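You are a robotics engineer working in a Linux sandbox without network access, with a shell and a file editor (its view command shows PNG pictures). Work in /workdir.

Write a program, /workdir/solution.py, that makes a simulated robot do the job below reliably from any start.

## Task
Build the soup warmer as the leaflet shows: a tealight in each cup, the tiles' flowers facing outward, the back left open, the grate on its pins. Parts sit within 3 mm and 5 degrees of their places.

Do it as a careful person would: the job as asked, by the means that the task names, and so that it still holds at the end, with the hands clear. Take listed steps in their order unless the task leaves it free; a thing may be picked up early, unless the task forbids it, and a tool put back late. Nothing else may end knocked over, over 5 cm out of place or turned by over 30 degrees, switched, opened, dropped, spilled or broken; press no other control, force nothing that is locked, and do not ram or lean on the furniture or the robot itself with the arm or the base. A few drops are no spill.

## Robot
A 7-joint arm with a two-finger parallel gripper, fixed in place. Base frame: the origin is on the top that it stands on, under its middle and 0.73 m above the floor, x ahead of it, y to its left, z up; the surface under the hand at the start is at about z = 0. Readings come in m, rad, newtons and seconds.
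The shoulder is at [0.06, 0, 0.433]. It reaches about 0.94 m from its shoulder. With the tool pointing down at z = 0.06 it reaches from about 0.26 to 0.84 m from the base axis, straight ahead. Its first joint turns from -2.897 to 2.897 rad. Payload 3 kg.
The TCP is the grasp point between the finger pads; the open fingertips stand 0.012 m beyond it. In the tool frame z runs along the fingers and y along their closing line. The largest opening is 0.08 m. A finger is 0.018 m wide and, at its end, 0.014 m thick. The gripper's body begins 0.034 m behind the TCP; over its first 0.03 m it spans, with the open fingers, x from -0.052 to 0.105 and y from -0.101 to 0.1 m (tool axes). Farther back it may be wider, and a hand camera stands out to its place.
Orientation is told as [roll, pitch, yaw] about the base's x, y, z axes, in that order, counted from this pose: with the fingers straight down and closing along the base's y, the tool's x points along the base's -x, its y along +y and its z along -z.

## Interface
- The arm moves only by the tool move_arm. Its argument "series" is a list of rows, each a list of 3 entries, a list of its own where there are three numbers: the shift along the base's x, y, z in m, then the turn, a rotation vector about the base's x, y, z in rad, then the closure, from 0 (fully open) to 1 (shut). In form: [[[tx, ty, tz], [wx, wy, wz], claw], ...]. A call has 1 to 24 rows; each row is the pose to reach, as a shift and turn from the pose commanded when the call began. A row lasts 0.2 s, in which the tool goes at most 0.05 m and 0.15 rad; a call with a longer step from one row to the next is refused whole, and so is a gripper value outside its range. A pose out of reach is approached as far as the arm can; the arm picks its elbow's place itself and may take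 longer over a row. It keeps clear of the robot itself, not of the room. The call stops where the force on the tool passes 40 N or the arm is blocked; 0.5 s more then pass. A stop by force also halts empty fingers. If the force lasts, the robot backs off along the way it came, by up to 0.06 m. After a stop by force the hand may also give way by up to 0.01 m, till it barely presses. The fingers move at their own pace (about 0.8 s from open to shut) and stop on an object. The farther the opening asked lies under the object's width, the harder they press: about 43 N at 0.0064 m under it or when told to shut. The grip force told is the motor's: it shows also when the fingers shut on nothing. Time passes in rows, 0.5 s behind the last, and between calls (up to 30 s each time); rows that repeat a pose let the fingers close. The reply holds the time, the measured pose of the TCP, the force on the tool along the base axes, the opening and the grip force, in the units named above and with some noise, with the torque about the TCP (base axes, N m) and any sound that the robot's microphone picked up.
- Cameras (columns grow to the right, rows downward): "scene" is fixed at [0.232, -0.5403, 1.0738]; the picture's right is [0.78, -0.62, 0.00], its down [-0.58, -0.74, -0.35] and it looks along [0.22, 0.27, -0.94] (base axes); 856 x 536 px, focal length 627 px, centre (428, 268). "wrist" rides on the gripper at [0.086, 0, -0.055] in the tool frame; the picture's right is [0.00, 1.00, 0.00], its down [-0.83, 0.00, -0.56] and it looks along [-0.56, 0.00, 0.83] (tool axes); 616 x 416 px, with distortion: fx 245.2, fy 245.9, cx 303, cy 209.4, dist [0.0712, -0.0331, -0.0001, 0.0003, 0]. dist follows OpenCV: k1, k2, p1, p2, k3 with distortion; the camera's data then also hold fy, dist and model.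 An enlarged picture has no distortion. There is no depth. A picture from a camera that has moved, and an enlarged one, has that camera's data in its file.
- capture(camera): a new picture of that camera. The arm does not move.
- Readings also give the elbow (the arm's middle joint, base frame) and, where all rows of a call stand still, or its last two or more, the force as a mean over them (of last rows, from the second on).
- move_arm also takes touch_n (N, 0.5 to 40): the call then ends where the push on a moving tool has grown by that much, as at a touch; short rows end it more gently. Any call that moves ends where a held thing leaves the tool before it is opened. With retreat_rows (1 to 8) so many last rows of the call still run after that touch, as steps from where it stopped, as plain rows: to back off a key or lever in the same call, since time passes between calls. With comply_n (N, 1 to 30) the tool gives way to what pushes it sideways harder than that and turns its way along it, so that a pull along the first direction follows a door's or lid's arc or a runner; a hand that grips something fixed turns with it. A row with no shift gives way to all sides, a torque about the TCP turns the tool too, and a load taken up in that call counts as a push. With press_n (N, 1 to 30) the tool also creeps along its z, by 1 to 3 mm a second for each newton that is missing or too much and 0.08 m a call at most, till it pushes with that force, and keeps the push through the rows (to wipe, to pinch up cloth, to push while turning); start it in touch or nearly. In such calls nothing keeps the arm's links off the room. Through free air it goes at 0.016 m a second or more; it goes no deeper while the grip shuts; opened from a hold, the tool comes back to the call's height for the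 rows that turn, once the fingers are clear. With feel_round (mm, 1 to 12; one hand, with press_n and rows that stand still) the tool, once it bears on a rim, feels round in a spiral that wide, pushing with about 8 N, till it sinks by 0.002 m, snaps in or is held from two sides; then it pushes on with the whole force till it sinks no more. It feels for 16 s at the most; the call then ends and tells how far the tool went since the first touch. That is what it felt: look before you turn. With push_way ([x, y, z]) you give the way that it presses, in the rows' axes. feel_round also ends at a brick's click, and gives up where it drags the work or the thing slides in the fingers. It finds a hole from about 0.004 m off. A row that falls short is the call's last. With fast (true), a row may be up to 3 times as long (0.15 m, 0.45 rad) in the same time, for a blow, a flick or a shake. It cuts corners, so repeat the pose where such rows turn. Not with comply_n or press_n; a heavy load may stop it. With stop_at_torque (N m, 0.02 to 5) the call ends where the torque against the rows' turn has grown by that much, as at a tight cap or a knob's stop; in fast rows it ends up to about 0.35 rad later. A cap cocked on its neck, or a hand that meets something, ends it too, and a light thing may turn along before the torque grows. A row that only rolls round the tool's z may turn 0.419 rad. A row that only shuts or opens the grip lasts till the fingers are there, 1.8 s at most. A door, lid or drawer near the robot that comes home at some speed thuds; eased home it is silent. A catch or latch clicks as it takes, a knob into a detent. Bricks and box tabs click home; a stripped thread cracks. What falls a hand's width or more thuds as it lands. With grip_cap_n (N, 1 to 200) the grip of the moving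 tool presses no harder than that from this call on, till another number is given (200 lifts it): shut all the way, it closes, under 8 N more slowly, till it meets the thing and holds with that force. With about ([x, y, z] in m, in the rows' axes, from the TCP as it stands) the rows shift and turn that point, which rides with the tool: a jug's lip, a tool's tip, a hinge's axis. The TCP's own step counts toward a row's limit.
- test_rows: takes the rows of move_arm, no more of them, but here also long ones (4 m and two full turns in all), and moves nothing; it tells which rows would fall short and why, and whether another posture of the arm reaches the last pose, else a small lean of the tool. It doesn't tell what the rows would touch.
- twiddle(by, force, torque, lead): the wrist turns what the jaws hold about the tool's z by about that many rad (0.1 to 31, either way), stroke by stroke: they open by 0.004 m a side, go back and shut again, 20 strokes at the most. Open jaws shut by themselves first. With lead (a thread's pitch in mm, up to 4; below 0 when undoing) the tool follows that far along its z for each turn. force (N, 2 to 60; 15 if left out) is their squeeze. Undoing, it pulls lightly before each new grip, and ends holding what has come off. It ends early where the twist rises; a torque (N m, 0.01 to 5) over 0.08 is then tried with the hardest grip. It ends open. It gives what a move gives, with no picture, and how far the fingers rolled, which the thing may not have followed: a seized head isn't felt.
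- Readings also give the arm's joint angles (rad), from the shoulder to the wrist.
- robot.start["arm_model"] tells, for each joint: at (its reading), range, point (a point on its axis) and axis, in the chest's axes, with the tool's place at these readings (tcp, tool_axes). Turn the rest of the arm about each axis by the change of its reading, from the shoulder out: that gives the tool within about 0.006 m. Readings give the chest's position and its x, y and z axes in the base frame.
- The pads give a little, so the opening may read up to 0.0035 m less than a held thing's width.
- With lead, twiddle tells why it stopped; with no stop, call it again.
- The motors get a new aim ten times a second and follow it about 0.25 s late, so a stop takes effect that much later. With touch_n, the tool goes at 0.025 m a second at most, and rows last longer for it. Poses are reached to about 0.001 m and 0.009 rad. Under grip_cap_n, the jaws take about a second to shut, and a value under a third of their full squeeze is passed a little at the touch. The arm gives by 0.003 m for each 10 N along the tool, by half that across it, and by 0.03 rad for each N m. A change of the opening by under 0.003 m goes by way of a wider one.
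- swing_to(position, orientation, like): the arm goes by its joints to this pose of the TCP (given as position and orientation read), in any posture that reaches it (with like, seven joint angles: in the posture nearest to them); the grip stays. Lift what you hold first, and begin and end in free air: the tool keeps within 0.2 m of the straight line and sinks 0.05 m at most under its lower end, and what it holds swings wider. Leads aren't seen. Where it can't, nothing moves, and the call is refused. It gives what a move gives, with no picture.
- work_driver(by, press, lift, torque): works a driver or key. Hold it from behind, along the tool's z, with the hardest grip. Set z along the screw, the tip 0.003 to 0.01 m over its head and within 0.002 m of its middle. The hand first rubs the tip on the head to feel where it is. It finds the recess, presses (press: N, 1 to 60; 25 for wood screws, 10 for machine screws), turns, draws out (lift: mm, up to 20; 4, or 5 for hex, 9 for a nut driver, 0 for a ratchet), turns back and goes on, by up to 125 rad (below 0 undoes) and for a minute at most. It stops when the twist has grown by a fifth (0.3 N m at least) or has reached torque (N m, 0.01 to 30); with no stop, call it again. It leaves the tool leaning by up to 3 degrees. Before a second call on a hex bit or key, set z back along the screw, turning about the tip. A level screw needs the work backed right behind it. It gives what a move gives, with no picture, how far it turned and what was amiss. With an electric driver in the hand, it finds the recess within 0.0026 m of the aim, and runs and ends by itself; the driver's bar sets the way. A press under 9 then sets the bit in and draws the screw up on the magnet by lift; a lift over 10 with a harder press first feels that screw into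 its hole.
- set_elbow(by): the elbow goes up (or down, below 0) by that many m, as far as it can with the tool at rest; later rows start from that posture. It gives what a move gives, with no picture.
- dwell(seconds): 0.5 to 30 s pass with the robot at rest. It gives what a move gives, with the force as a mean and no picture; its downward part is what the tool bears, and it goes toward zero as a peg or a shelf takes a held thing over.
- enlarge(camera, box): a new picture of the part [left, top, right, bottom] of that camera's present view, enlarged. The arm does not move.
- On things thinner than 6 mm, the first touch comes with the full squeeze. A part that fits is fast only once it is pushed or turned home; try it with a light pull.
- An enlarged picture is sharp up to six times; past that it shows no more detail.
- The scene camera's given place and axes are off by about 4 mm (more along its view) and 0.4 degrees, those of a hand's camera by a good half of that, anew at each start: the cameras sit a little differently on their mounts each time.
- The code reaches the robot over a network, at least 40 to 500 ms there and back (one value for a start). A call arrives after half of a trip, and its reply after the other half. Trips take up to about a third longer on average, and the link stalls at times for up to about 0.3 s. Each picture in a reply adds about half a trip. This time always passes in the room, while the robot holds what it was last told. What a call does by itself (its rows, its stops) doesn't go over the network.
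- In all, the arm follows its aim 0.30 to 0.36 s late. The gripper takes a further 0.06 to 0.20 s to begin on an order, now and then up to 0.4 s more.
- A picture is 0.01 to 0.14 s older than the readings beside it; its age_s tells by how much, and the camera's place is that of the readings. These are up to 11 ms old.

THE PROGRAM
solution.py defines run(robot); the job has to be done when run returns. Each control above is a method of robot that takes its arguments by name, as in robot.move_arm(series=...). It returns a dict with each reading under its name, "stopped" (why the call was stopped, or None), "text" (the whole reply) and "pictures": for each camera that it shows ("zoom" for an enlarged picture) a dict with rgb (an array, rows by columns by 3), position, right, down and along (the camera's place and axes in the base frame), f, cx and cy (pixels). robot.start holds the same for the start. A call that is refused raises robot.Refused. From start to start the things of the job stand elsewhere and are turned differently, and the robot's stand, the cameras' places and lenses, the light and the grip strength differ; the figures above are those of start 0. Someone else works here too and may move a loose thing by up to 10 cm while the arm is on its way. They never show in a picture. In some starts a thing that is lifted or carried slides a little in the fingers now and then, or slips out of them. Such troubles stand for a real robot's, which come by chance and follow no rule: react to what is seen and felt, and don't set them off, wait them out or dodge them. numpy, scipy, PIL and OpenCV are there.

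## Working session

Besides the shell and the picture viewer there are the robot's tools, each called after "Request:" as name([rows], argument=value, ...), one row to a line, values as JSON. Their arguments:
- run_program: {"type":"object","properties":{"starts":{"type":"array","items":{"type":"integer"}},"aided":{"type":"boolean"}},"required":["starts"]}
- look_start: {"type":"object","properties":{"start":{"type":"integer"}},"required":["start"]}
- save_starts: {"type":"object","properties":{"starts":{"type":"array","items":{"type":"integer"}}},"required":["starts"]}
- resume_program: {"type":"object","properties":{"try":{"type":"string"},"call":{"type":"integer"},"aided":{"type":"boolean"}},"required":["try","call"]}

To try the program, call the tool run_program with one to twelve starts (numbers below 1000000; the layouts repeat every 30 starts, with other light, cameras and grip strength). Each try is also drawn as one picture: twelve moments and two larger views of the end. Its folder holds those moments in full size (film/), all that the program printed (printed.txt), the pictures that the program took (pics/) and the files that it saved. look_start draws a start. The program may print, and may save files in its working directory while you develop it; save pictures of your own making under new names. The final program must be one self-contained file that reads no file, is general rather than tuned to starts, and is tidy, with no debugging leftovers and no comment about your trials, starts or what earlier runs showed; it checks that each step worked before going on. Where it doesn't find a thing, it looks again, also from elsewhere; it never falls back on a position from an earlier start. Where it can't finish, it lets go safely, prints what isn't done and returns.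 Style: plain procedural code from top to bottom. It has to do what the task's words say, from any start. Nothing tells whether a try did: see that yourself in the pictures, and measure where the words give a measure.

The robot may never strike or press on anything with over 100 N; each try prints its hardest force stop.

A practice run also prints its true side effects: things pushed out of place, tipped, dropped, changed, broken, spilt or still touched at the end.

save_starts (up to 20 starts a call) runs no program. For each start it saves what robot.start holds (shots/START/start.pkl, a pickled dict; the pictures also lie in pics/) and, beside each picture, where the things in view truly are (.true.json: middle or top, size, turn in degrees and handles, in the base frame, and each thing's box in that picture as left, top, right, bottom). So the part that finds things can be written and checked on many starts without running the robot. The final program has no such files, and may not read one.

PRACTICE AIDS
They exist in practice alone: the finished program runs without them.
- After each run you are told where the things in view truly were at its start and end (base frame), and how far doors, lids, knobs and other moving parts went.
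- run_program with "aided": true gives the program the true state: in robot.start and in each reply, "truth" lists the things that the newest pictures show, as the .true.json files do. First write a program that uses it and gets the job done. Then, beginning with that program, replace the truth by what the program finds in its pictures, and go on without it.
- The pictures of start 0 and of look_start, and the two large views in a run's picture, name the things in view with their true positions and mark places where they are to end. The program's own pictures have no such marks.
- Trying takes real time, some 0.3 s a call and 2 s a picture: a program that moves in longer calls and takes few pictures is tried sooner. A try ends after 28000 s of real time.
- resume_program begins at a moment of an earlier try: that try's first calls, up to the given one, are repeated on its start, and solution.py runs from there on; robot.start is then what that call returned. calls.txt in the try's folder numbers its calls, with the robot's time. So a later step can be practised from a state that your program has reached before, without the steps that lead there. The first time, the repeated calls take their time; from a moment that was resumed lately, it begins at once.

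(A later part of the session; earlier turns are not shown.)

View /workdir/v/a.png

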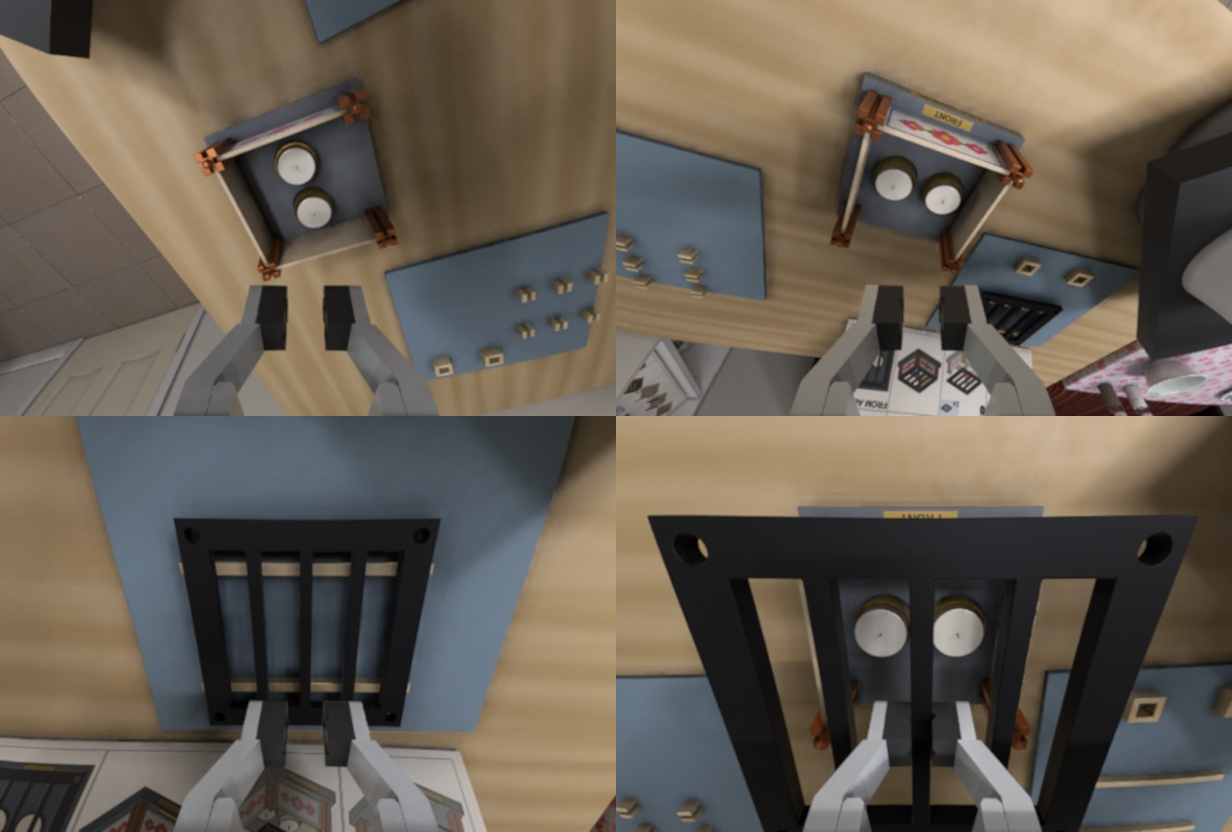

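View /workdir/runs/037_start310/film.png

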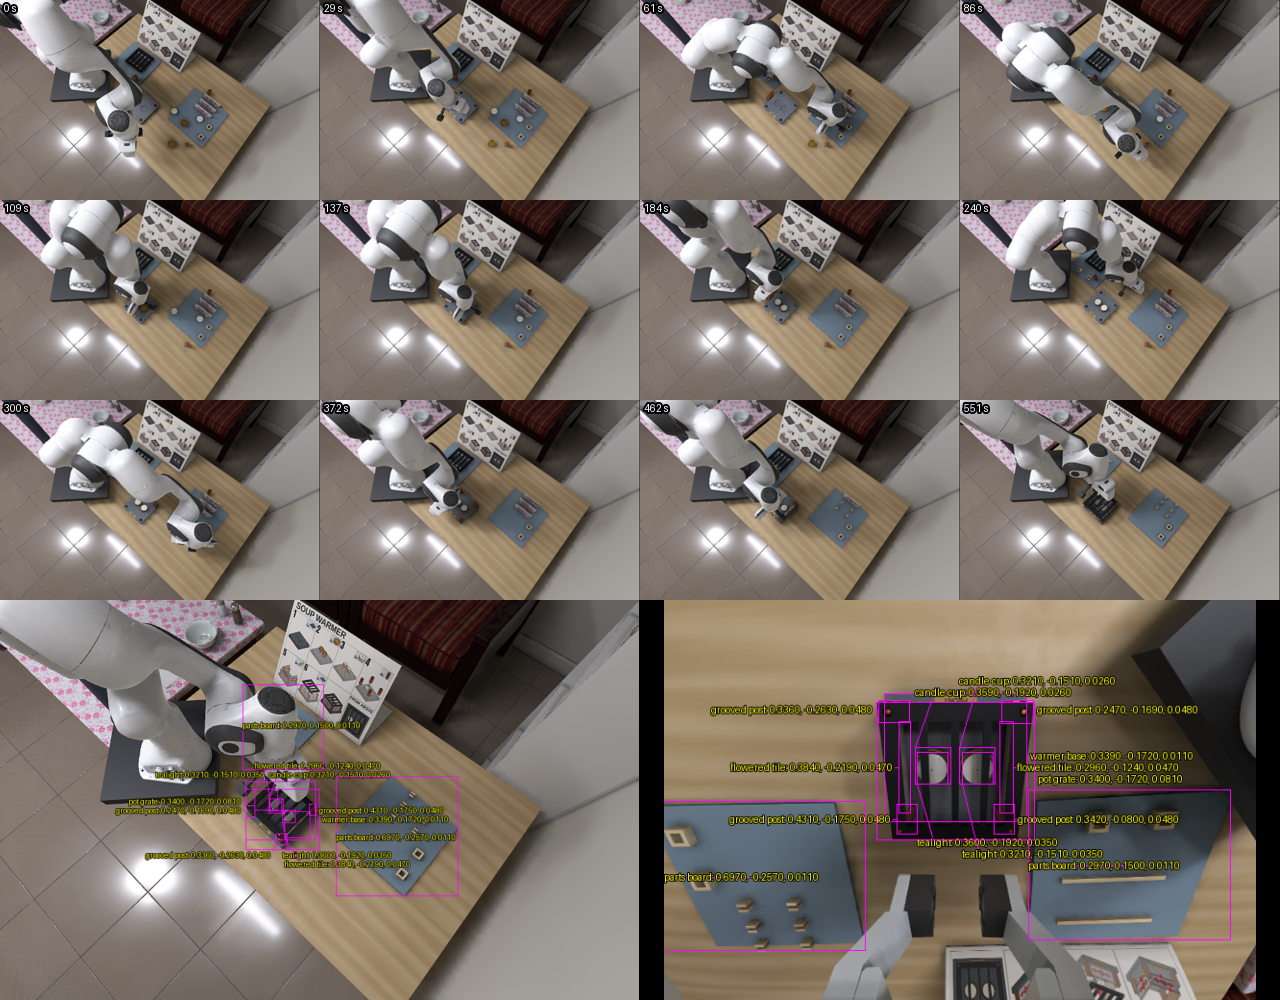

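```bash
cd /workdir; cat > /tmp/m.py <<'EOF'
import numpy as np
# end lists of run 037 (mm, degrees): base; cups; tealights; posts; tiles; grate
E={
301:((552,-127,-45),[(532,-107),(571,-147)],[(532,-107),(572,-147)],[(552,-35,45),(644,-127,135),(460,-127,46),(552,-219,135)],[(507,-173,-45),(598,-173,45),(506,-80,-135)],(552,-127,-45)),
302:((346,-127,-71),[(356,-154),(338,-101)],[(338,-101),(355,-154)],[(387,-44,-161),(428,-168,109),(305,-209,109),(264,-86,-72)],[(367,-189,19),(284,-148,-72),(327,-65,-161)],(346,-127,-71)),
303:((410,14,-45),[(391,34),(431,-6)],[(431,-6),(391,34)],[(411,106,45),(502,15,-135),(318,14,136),(410,-78,135)],[(457,-31,46),(365,60,-135),(365,-32,-45)],(410,13,135)),
304:((481,-57,-45),[(461,-37),(501,-76)],[(461,-37),(501,-77)],[(573,-57,46),(481,-149,135),(389,-56,-136),(481,35,135)],[(527,-103,45),(436,-103,-45),(436,-10,-135)],(481,-57,-45)),
305:((446,-92,-45),[(426,-71),(466,-112)],[(466,-111),(425,-71)],[(445,-184,135),(537,-92,-45),(353,-92,-135),(445,0,45)],[(492,-137,45),(399,-137,-45),(400,-46,-135)],(446,-92,-45)),
306:((552,-127,-45),[(532,-107),(572,-146)],[(572,-146),(533,-107)],[(552,-35,-45),(460,-127,-135),(552,-219,-45),(644,-127,-44)],[(506,-173,-45),(598,-173,45),(506,-81,-135)],(552,-127,-45)),
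307:((461,187,-176),[(489,188),(433,185)],[(489,188),(433,185)],[(522,256,-86),(392,247,5),(401,117,3),(530,126,-176)],[(396,182,-86),(526,190,94),(457,252,-176)],(461,186,4)),
308:((364,-175,49),[(383,-154),(346,-196)],[(383,-155),(346,-197)],[(457,-169,-131),(371,-267,139),(273,-181,-41),(359,-84,-131)],[(413,-219,49),(323,-225,-41),(407,-126,139)],(365,-175,-131)),
309:((445,-21,-45),[(466,-40),(426,-1)],[(467,-40),(427,-2)],[(446,71,45),(538,-21,134),(446,-113,135),(354,-21,-135)],[(492,-67,45),(401,-67,-45),(401,26,-136)],(446,-22,-45)),
310:((339,-172,-47),[(359,-192),(321,-151)],[(360,-192),(321,-151)],[(336,-263,-137),(342,-80,-137),(247,-169,134),(431,-175,43)],[(384,-219,43),(296,-124,-137)],(340,-172,-47)),
311:((380,300,0),[(408,300),(353,300)],[(352,300),(408,300)],[(315,365,0),(445,235,-90),(445,365,0),(315,235,1)],[(444,300,90),(314,300,-90),(380,235,0)],(380,300,0)),
312:((380,300,0),[(351,300),(408,300)],[(351,300),(407,300)],[(445,365,0),(315,365,-1),(315,235,0),(445,235,-90)],[(445,301,90),(314,300,-90),(380,235,0)],(380,300,0))}
for s,(b,c,t,p,ti,g) in E.items():
    a=np.radians(b[2]); R=np.array([[np.cos(a),np.sin(a)],[-np.sin(a),np.cos(a)]]); L=lambda q:R@(np.array(q[:2])-b[:2]); d=[];an=[]
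    w=lambda x,per:abs((x+per/2)%per-per/2)
    for q in c+t: d.append(min(np.linalg.norm(L(q)-k) for k in ((28,0),(-28,0))))
    for q in p: d.append(np.linalg.norm(np.abs(L(q))-65)); an.append(w(q[2]-b[2],90))
    for q in ti:
        k,y=min((((0,-65),0),((65,0),90),((-65,0),-90)),key=lambda k:np.linalg.norm(L(q)-k[0])); d.append(np.linalg.norm(L(q)-k)); an.append(w(q[2]-b[2]-y,360))
    d.append(np.linalg.norm(L(g))); an.append(w(g[2]-b[2],180))
    print(s,'max %.1f mm %d deg'%(max(d),max(an)))
EOF
python3 /tmp/m.py; for r in runs/037_*; do echo "$r zooms $(grep -c enlarge $r/calls.txt) captures $(grep -c capture $r/calls.txt)"; done; head -3 runs/037_start303/calls.txt; ls runs/037_start303/pics | head -30 | tr '\n' ' '
```

```text
301 max 1.0 mm 1 deg
302 max 2.2 mm 1 deg
303 max 1.4 mm 1 deg
304 max 1.4 mm 1 deg
305 max 1.7 mm 0 deg
306 max 0.8 mm 1 deg
307 max 1.5 mm 1 deg
308 max 1.9 mm 0 deg
309 max 2.3 mm 1 deg
310 max 2.0 mm 1 deg
311 max 1.0 mm 1 deg
312 max 1.0 mm 1 deg
runs/037_start301 zooms 54 captures 39
runs/037_start302 zooms 55 captures 37
runs/037_start303 zooms 63 captures 48
runs/037_start304 zooms 54 captures 39
runs/037_start305 zooms 58 captures 44
runs/037_start306 zooms 63 captures 43
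runs/037_start307 zooms 54 captures 42
runs/037_start308 zooms 55 captures 38
runs/037_start309 zooms 52 captures 36
runs/037_start310 zooms 56 captures 41
runs/037_start311 zooms 52 captures 37
runs/037_start312 zooms 53 captures 39
1 1.6 s move_arm
2 4.5 s swing_to
3 4.9 s capture
000_scene.json 000_scene.png 000_wrist.json 000_wrist.png 003_wrist.json 003_wrist.png 006_wrist.json 006_wrist.png 008_wrist.json 008_wrist.png 011_wrist.json 011_wrist.png 013_wrist.json 013_wrist.png 016_wrist.json 016_wrist.png 018_wrist.json 018_wrist.png 021_zoom.json 021_zoom.png 023_zoom.json 023_zoom.png 026_zoom.json 026_zoom.png 028_zoom.json 028_zoom.png 032_wrist.json 032_wrist.png 035_zoom.json 035_zoom.png 
```

```bash
cd /workdir; cat > /tmp/sheet.py <<'EOF'
import glob,cv2,numpy as np,sys
for s in sys.argv[1:]:
    f=sorted(glob.glob(f'/workdir/runs/037_start{s}/pics/*.png'),key=lambda g:int(g.split('/')[-1].split('_')[0]))[13:]
    w,h,c=136,92,11
    M=np.zeros((-(-len(f)//c)*h,c*w,3),np.uint8)
    for k,x in enumerate(f):
        i=cv2.resize(cv2.imread(x),(w,h),interpolation=cv2.INTER_AREA); cv2.putText(i,x.split('/')[-1][:5],(2,11),0,0.4,(0,0,255),1)
        M[k//c*h:k//c*h+h,k%c*w:k%c*w+w]=i
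    cv2.imwrite(f'/workdir/v/s{s}.png',M)
EOF
python3 /tmp/sheet.py 303 305 306
```

```text
(no output)
```

View /workdir/v/s303.png

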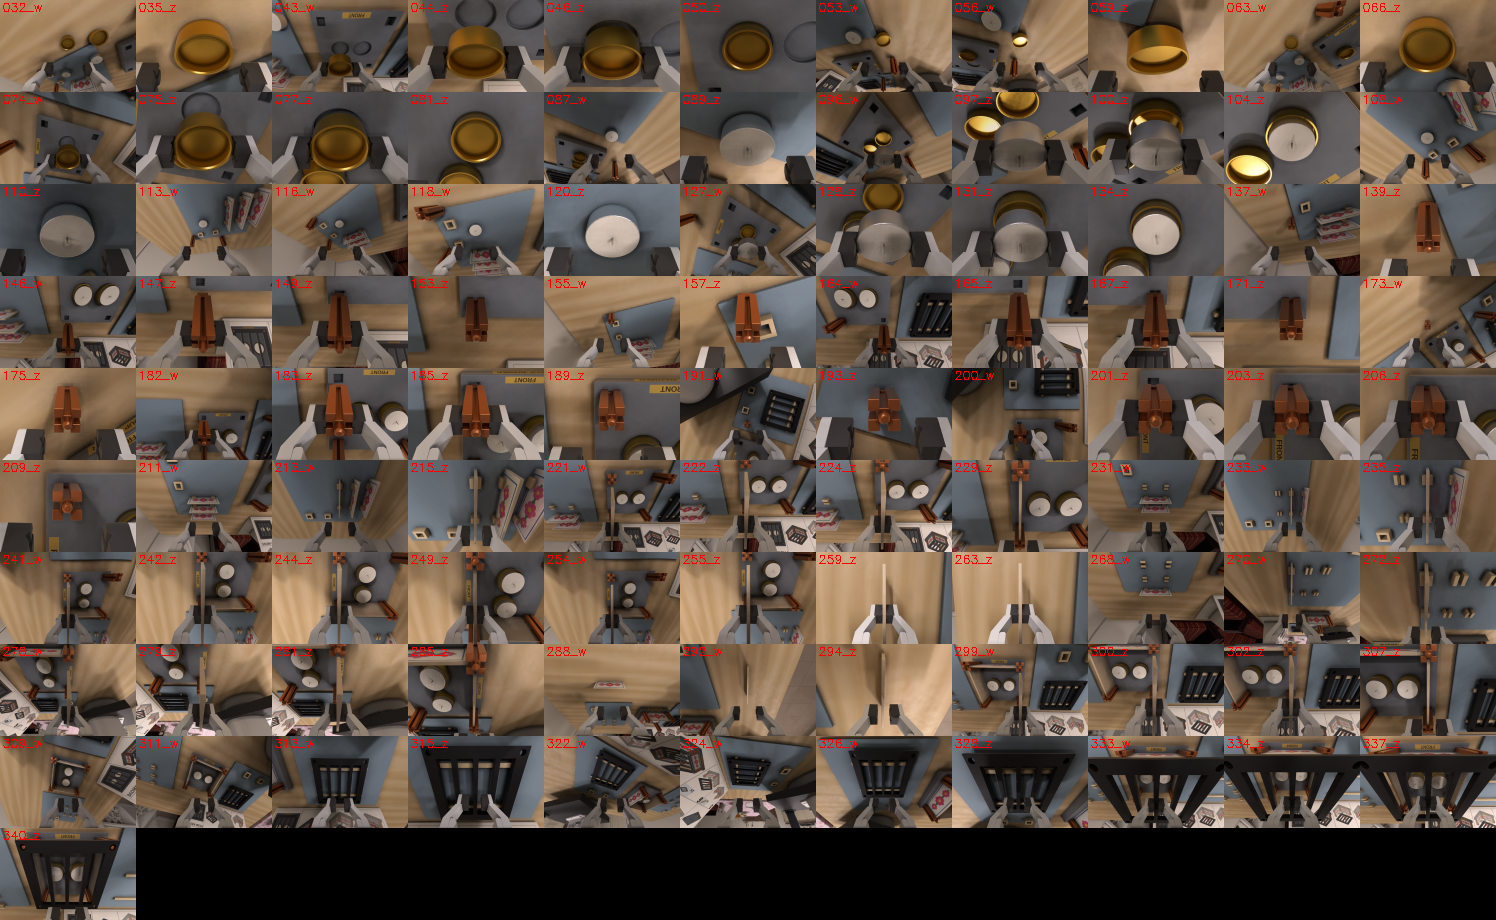

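View /workdir/v/s305.png

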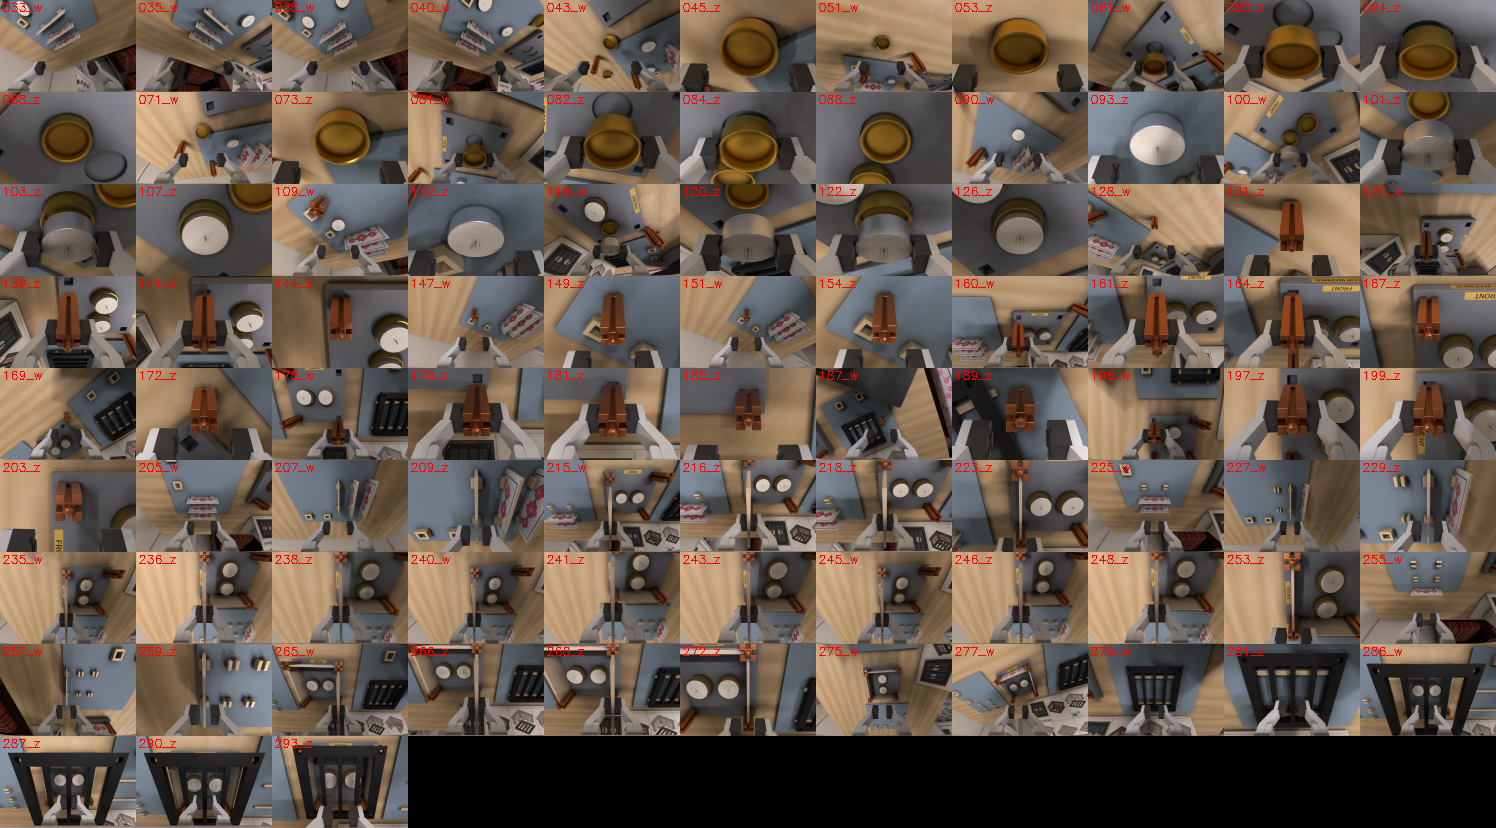

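View /workdir/v/s306.png

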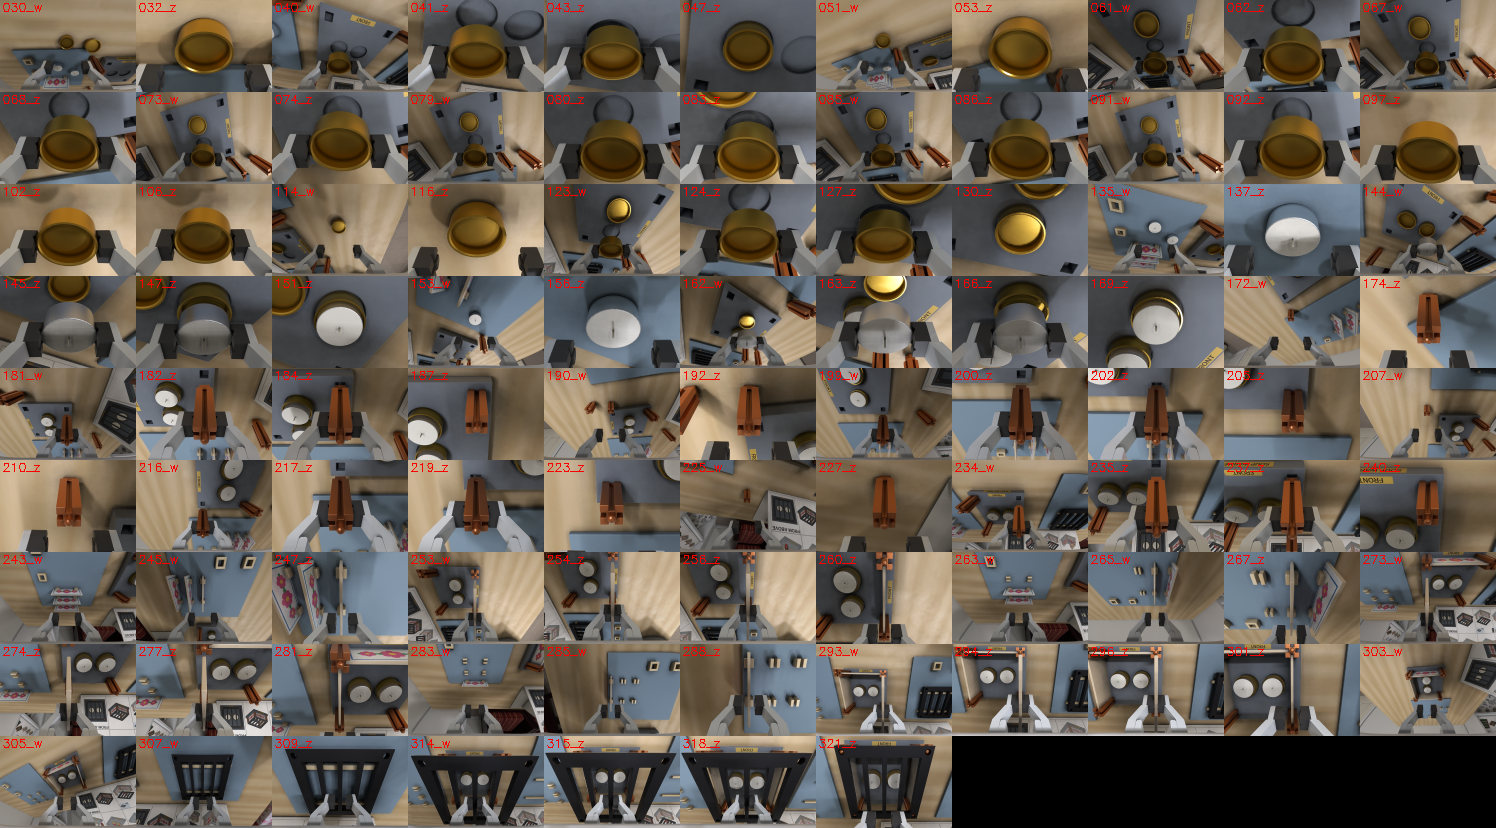

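```bash
cd /workdir; python3 - <<'EOF'
import glob
for r in sorted(glob.glob('/workdir/runs/037_*')):
    f=sorted([g.split('/')[-1] for g in glob.glob(r+'/pics/*.png')],key=lambda g:int(g.split('_')[0]))[13:]
    print(r[-3:],''.join(x.split('_')[1][0] for x in f).replace('wzwzzz','.'))
EOF
python3 /tmp/sheet.py 301 302 304 307 308 310 312; python3 - <<'EOF'
import cv2,numpy as np,glob
f=sorted(glob.glob('/workdir/runs/037_start303/pics/*.png'),key=lambda g:int(g.split('/')[-1].split('_')[0]))
ims=[cv2.resize(cv2.imread(x),(400,270)) for x in f if x.split('/')[-1][:3] in ('313','315','322','324','326','328')]
cv2.imwrite('/workdir/v/a.png',np.vstack([np.hstack(ims[:3]),np.hstack(ims[3:])]))
EOF
```

```text
301 ..wzww.....z.w.w.w.ww.
302 .....z..wzz.w.w.w.ww.
303 .wwz..wzww.....zw.w.wzzzw.w.wwwzww.
304 ..wzww...z...w.w.w.ww.
305 wwwwwz.....wz...w.wwzwzzwzzwzzzw.ww.
306 .wzwzwzwzwzz.z.......w.w.w.ww.
307 w..ww.wzww..z...w.w.w.ww.
308 .......wzwzz.w.w.w.ww.
309 ........w.w.w.ww.
310 w....wzwwwzz..z..w.w.w.ww.
311 .......w.w.w.w.ww.
312 ...wzww.....w.w.w.ww.
```

View /workdir/v/a.png

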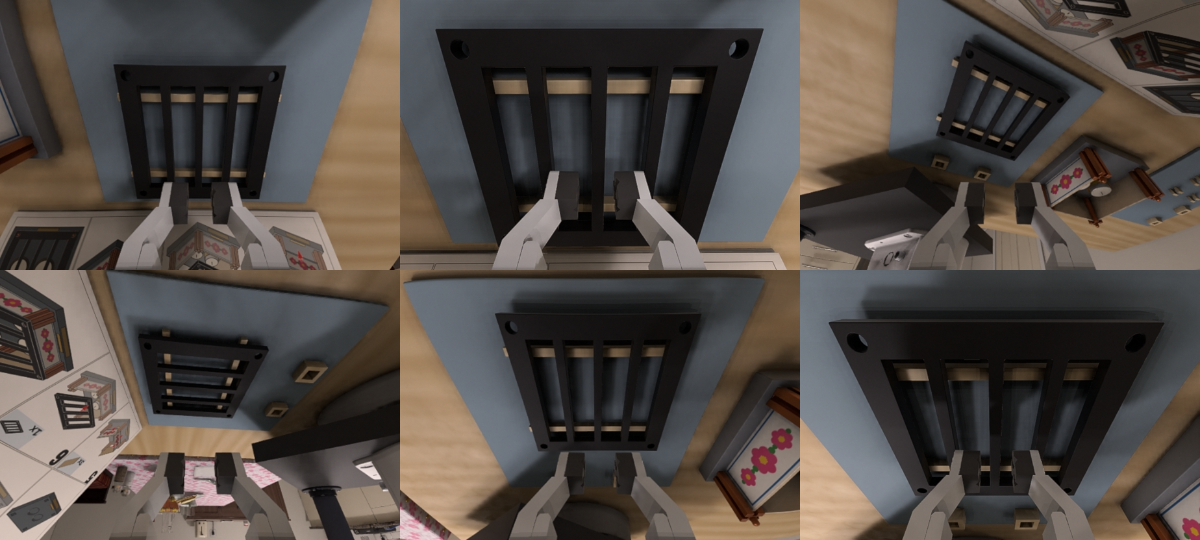

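View /workdir/v/s307.png

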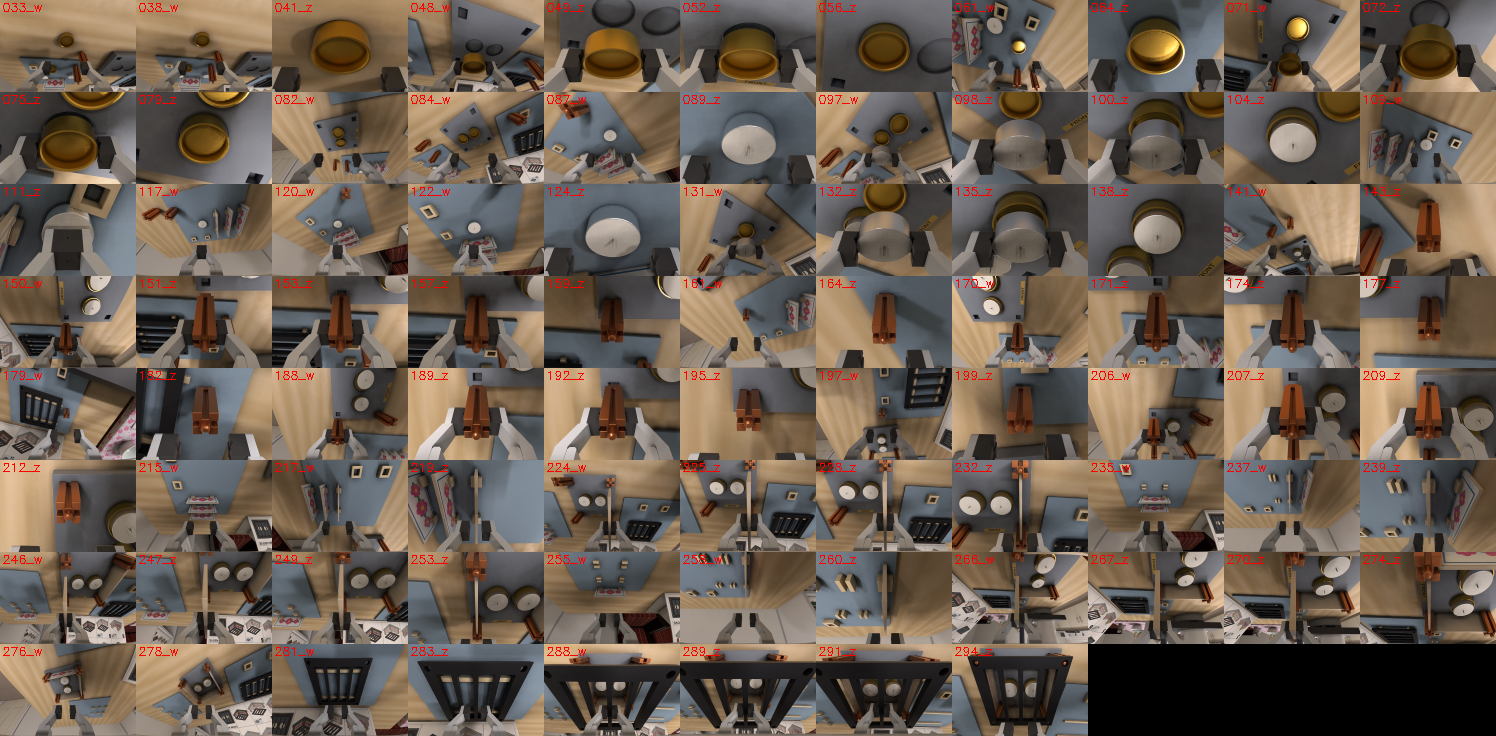

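View /workdir/v/s310.png

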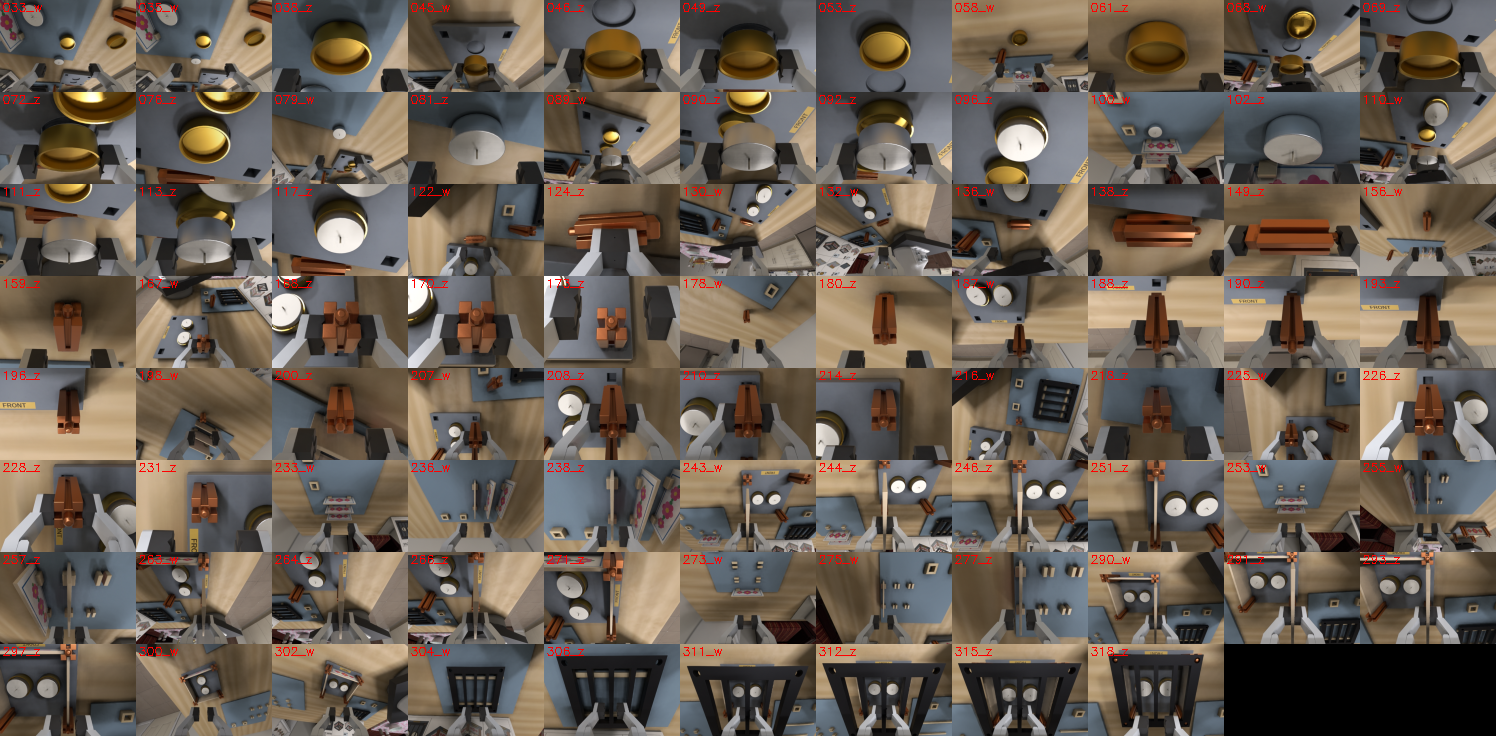

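```bash
cd /workdir; python3 - <<'EOF'
import cv2,numpy as np,glob
rows=[]
for s in (301,304,312,303):
    f=sorted(glob.glob(f'/workdir/runs/037_start{s}/pics/*.png'),key=lambda g:int(g.split('/')[-1].split('_')[0]))[13:]
    seq=''.join(x.split('/')[-1].split('_')[1][0] for x in f); k=seq.index('wzwwwz')
    ims=[]
    for x in f[k:k+6]:
        i=cv2.resize(cv2.imread(x),(250,169),interpolation=cv2.INTER_AREA); cv2.putText(i,f'{s} '+x.split('/')[-1][:5],(2,13),0,0.5,(0,0,255),1); ims.append(i)
    rows.append(np.hstack(ims))
    calls=[l.split() for l in open(f'/workdir/runs/037_start{s}/calls.txt')]
    pics=[i for i,c in enumerate(calls) if c[3] in('capture','enlarge')][11:]
    print(s,[(c[1],c[3]) for c in calls[pics[k+1]:pics[k+2]+1]])
cv2.imwrite('/workdir/v/a.png',np.vstack(rows))
EOF
```

```text
301 [('116.4', 'enlarge'), ('120.7', 'move_arm'), ('123.4', 'swing_to'), ('123.6', 'capture')]
304 [('112.8', 'enlarge'), ('117.5', 'move_arm'), ('120.8', 'swing_to'), ('121.0', 'capture')]
312 [('159.1', 'enlarge'), ('163.1', 'move_arm'), ('165.1', 'swing_to'), ('165.5', 'capture')]
303 [('180.3', 'enlarge'), ('182.6', 'move_arm'), ('184.2', 'swing_to'), ('184.5', 'capture')]
```

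View /workdir/v/a.png

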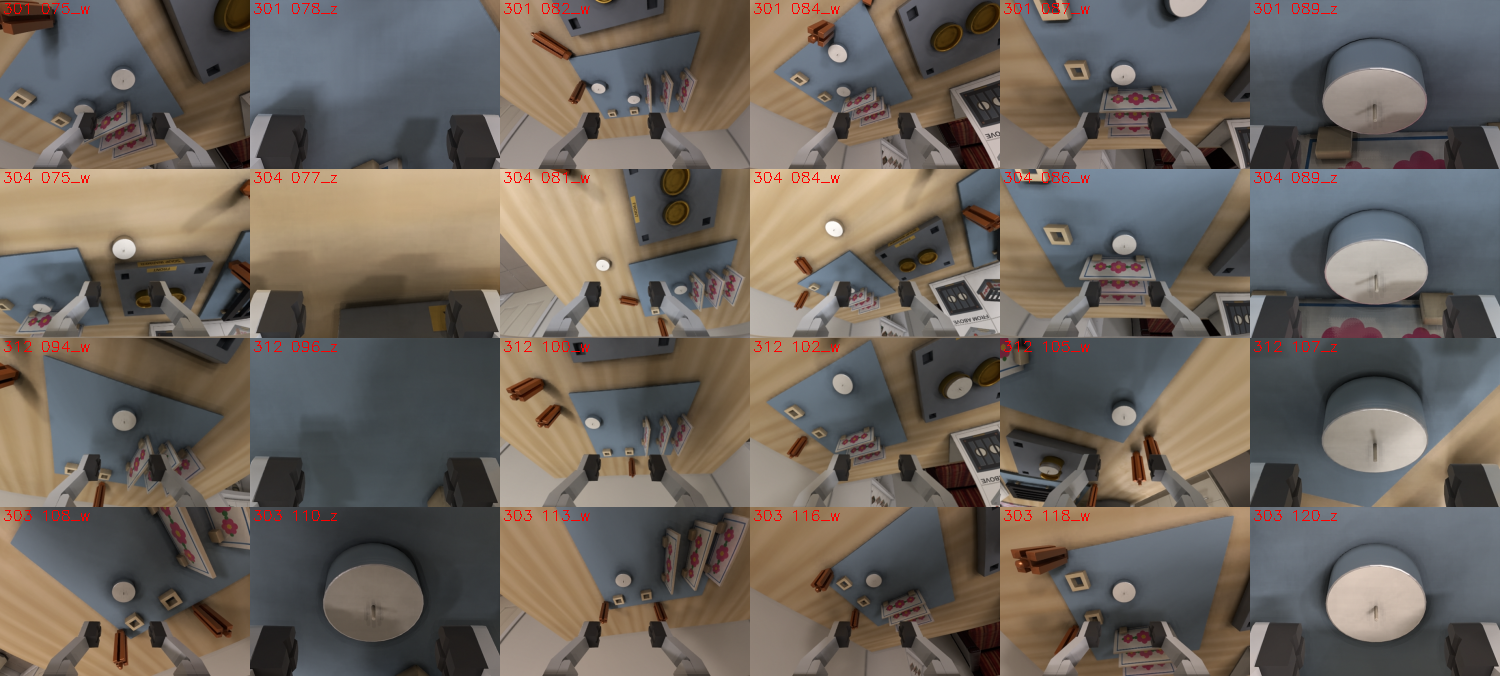

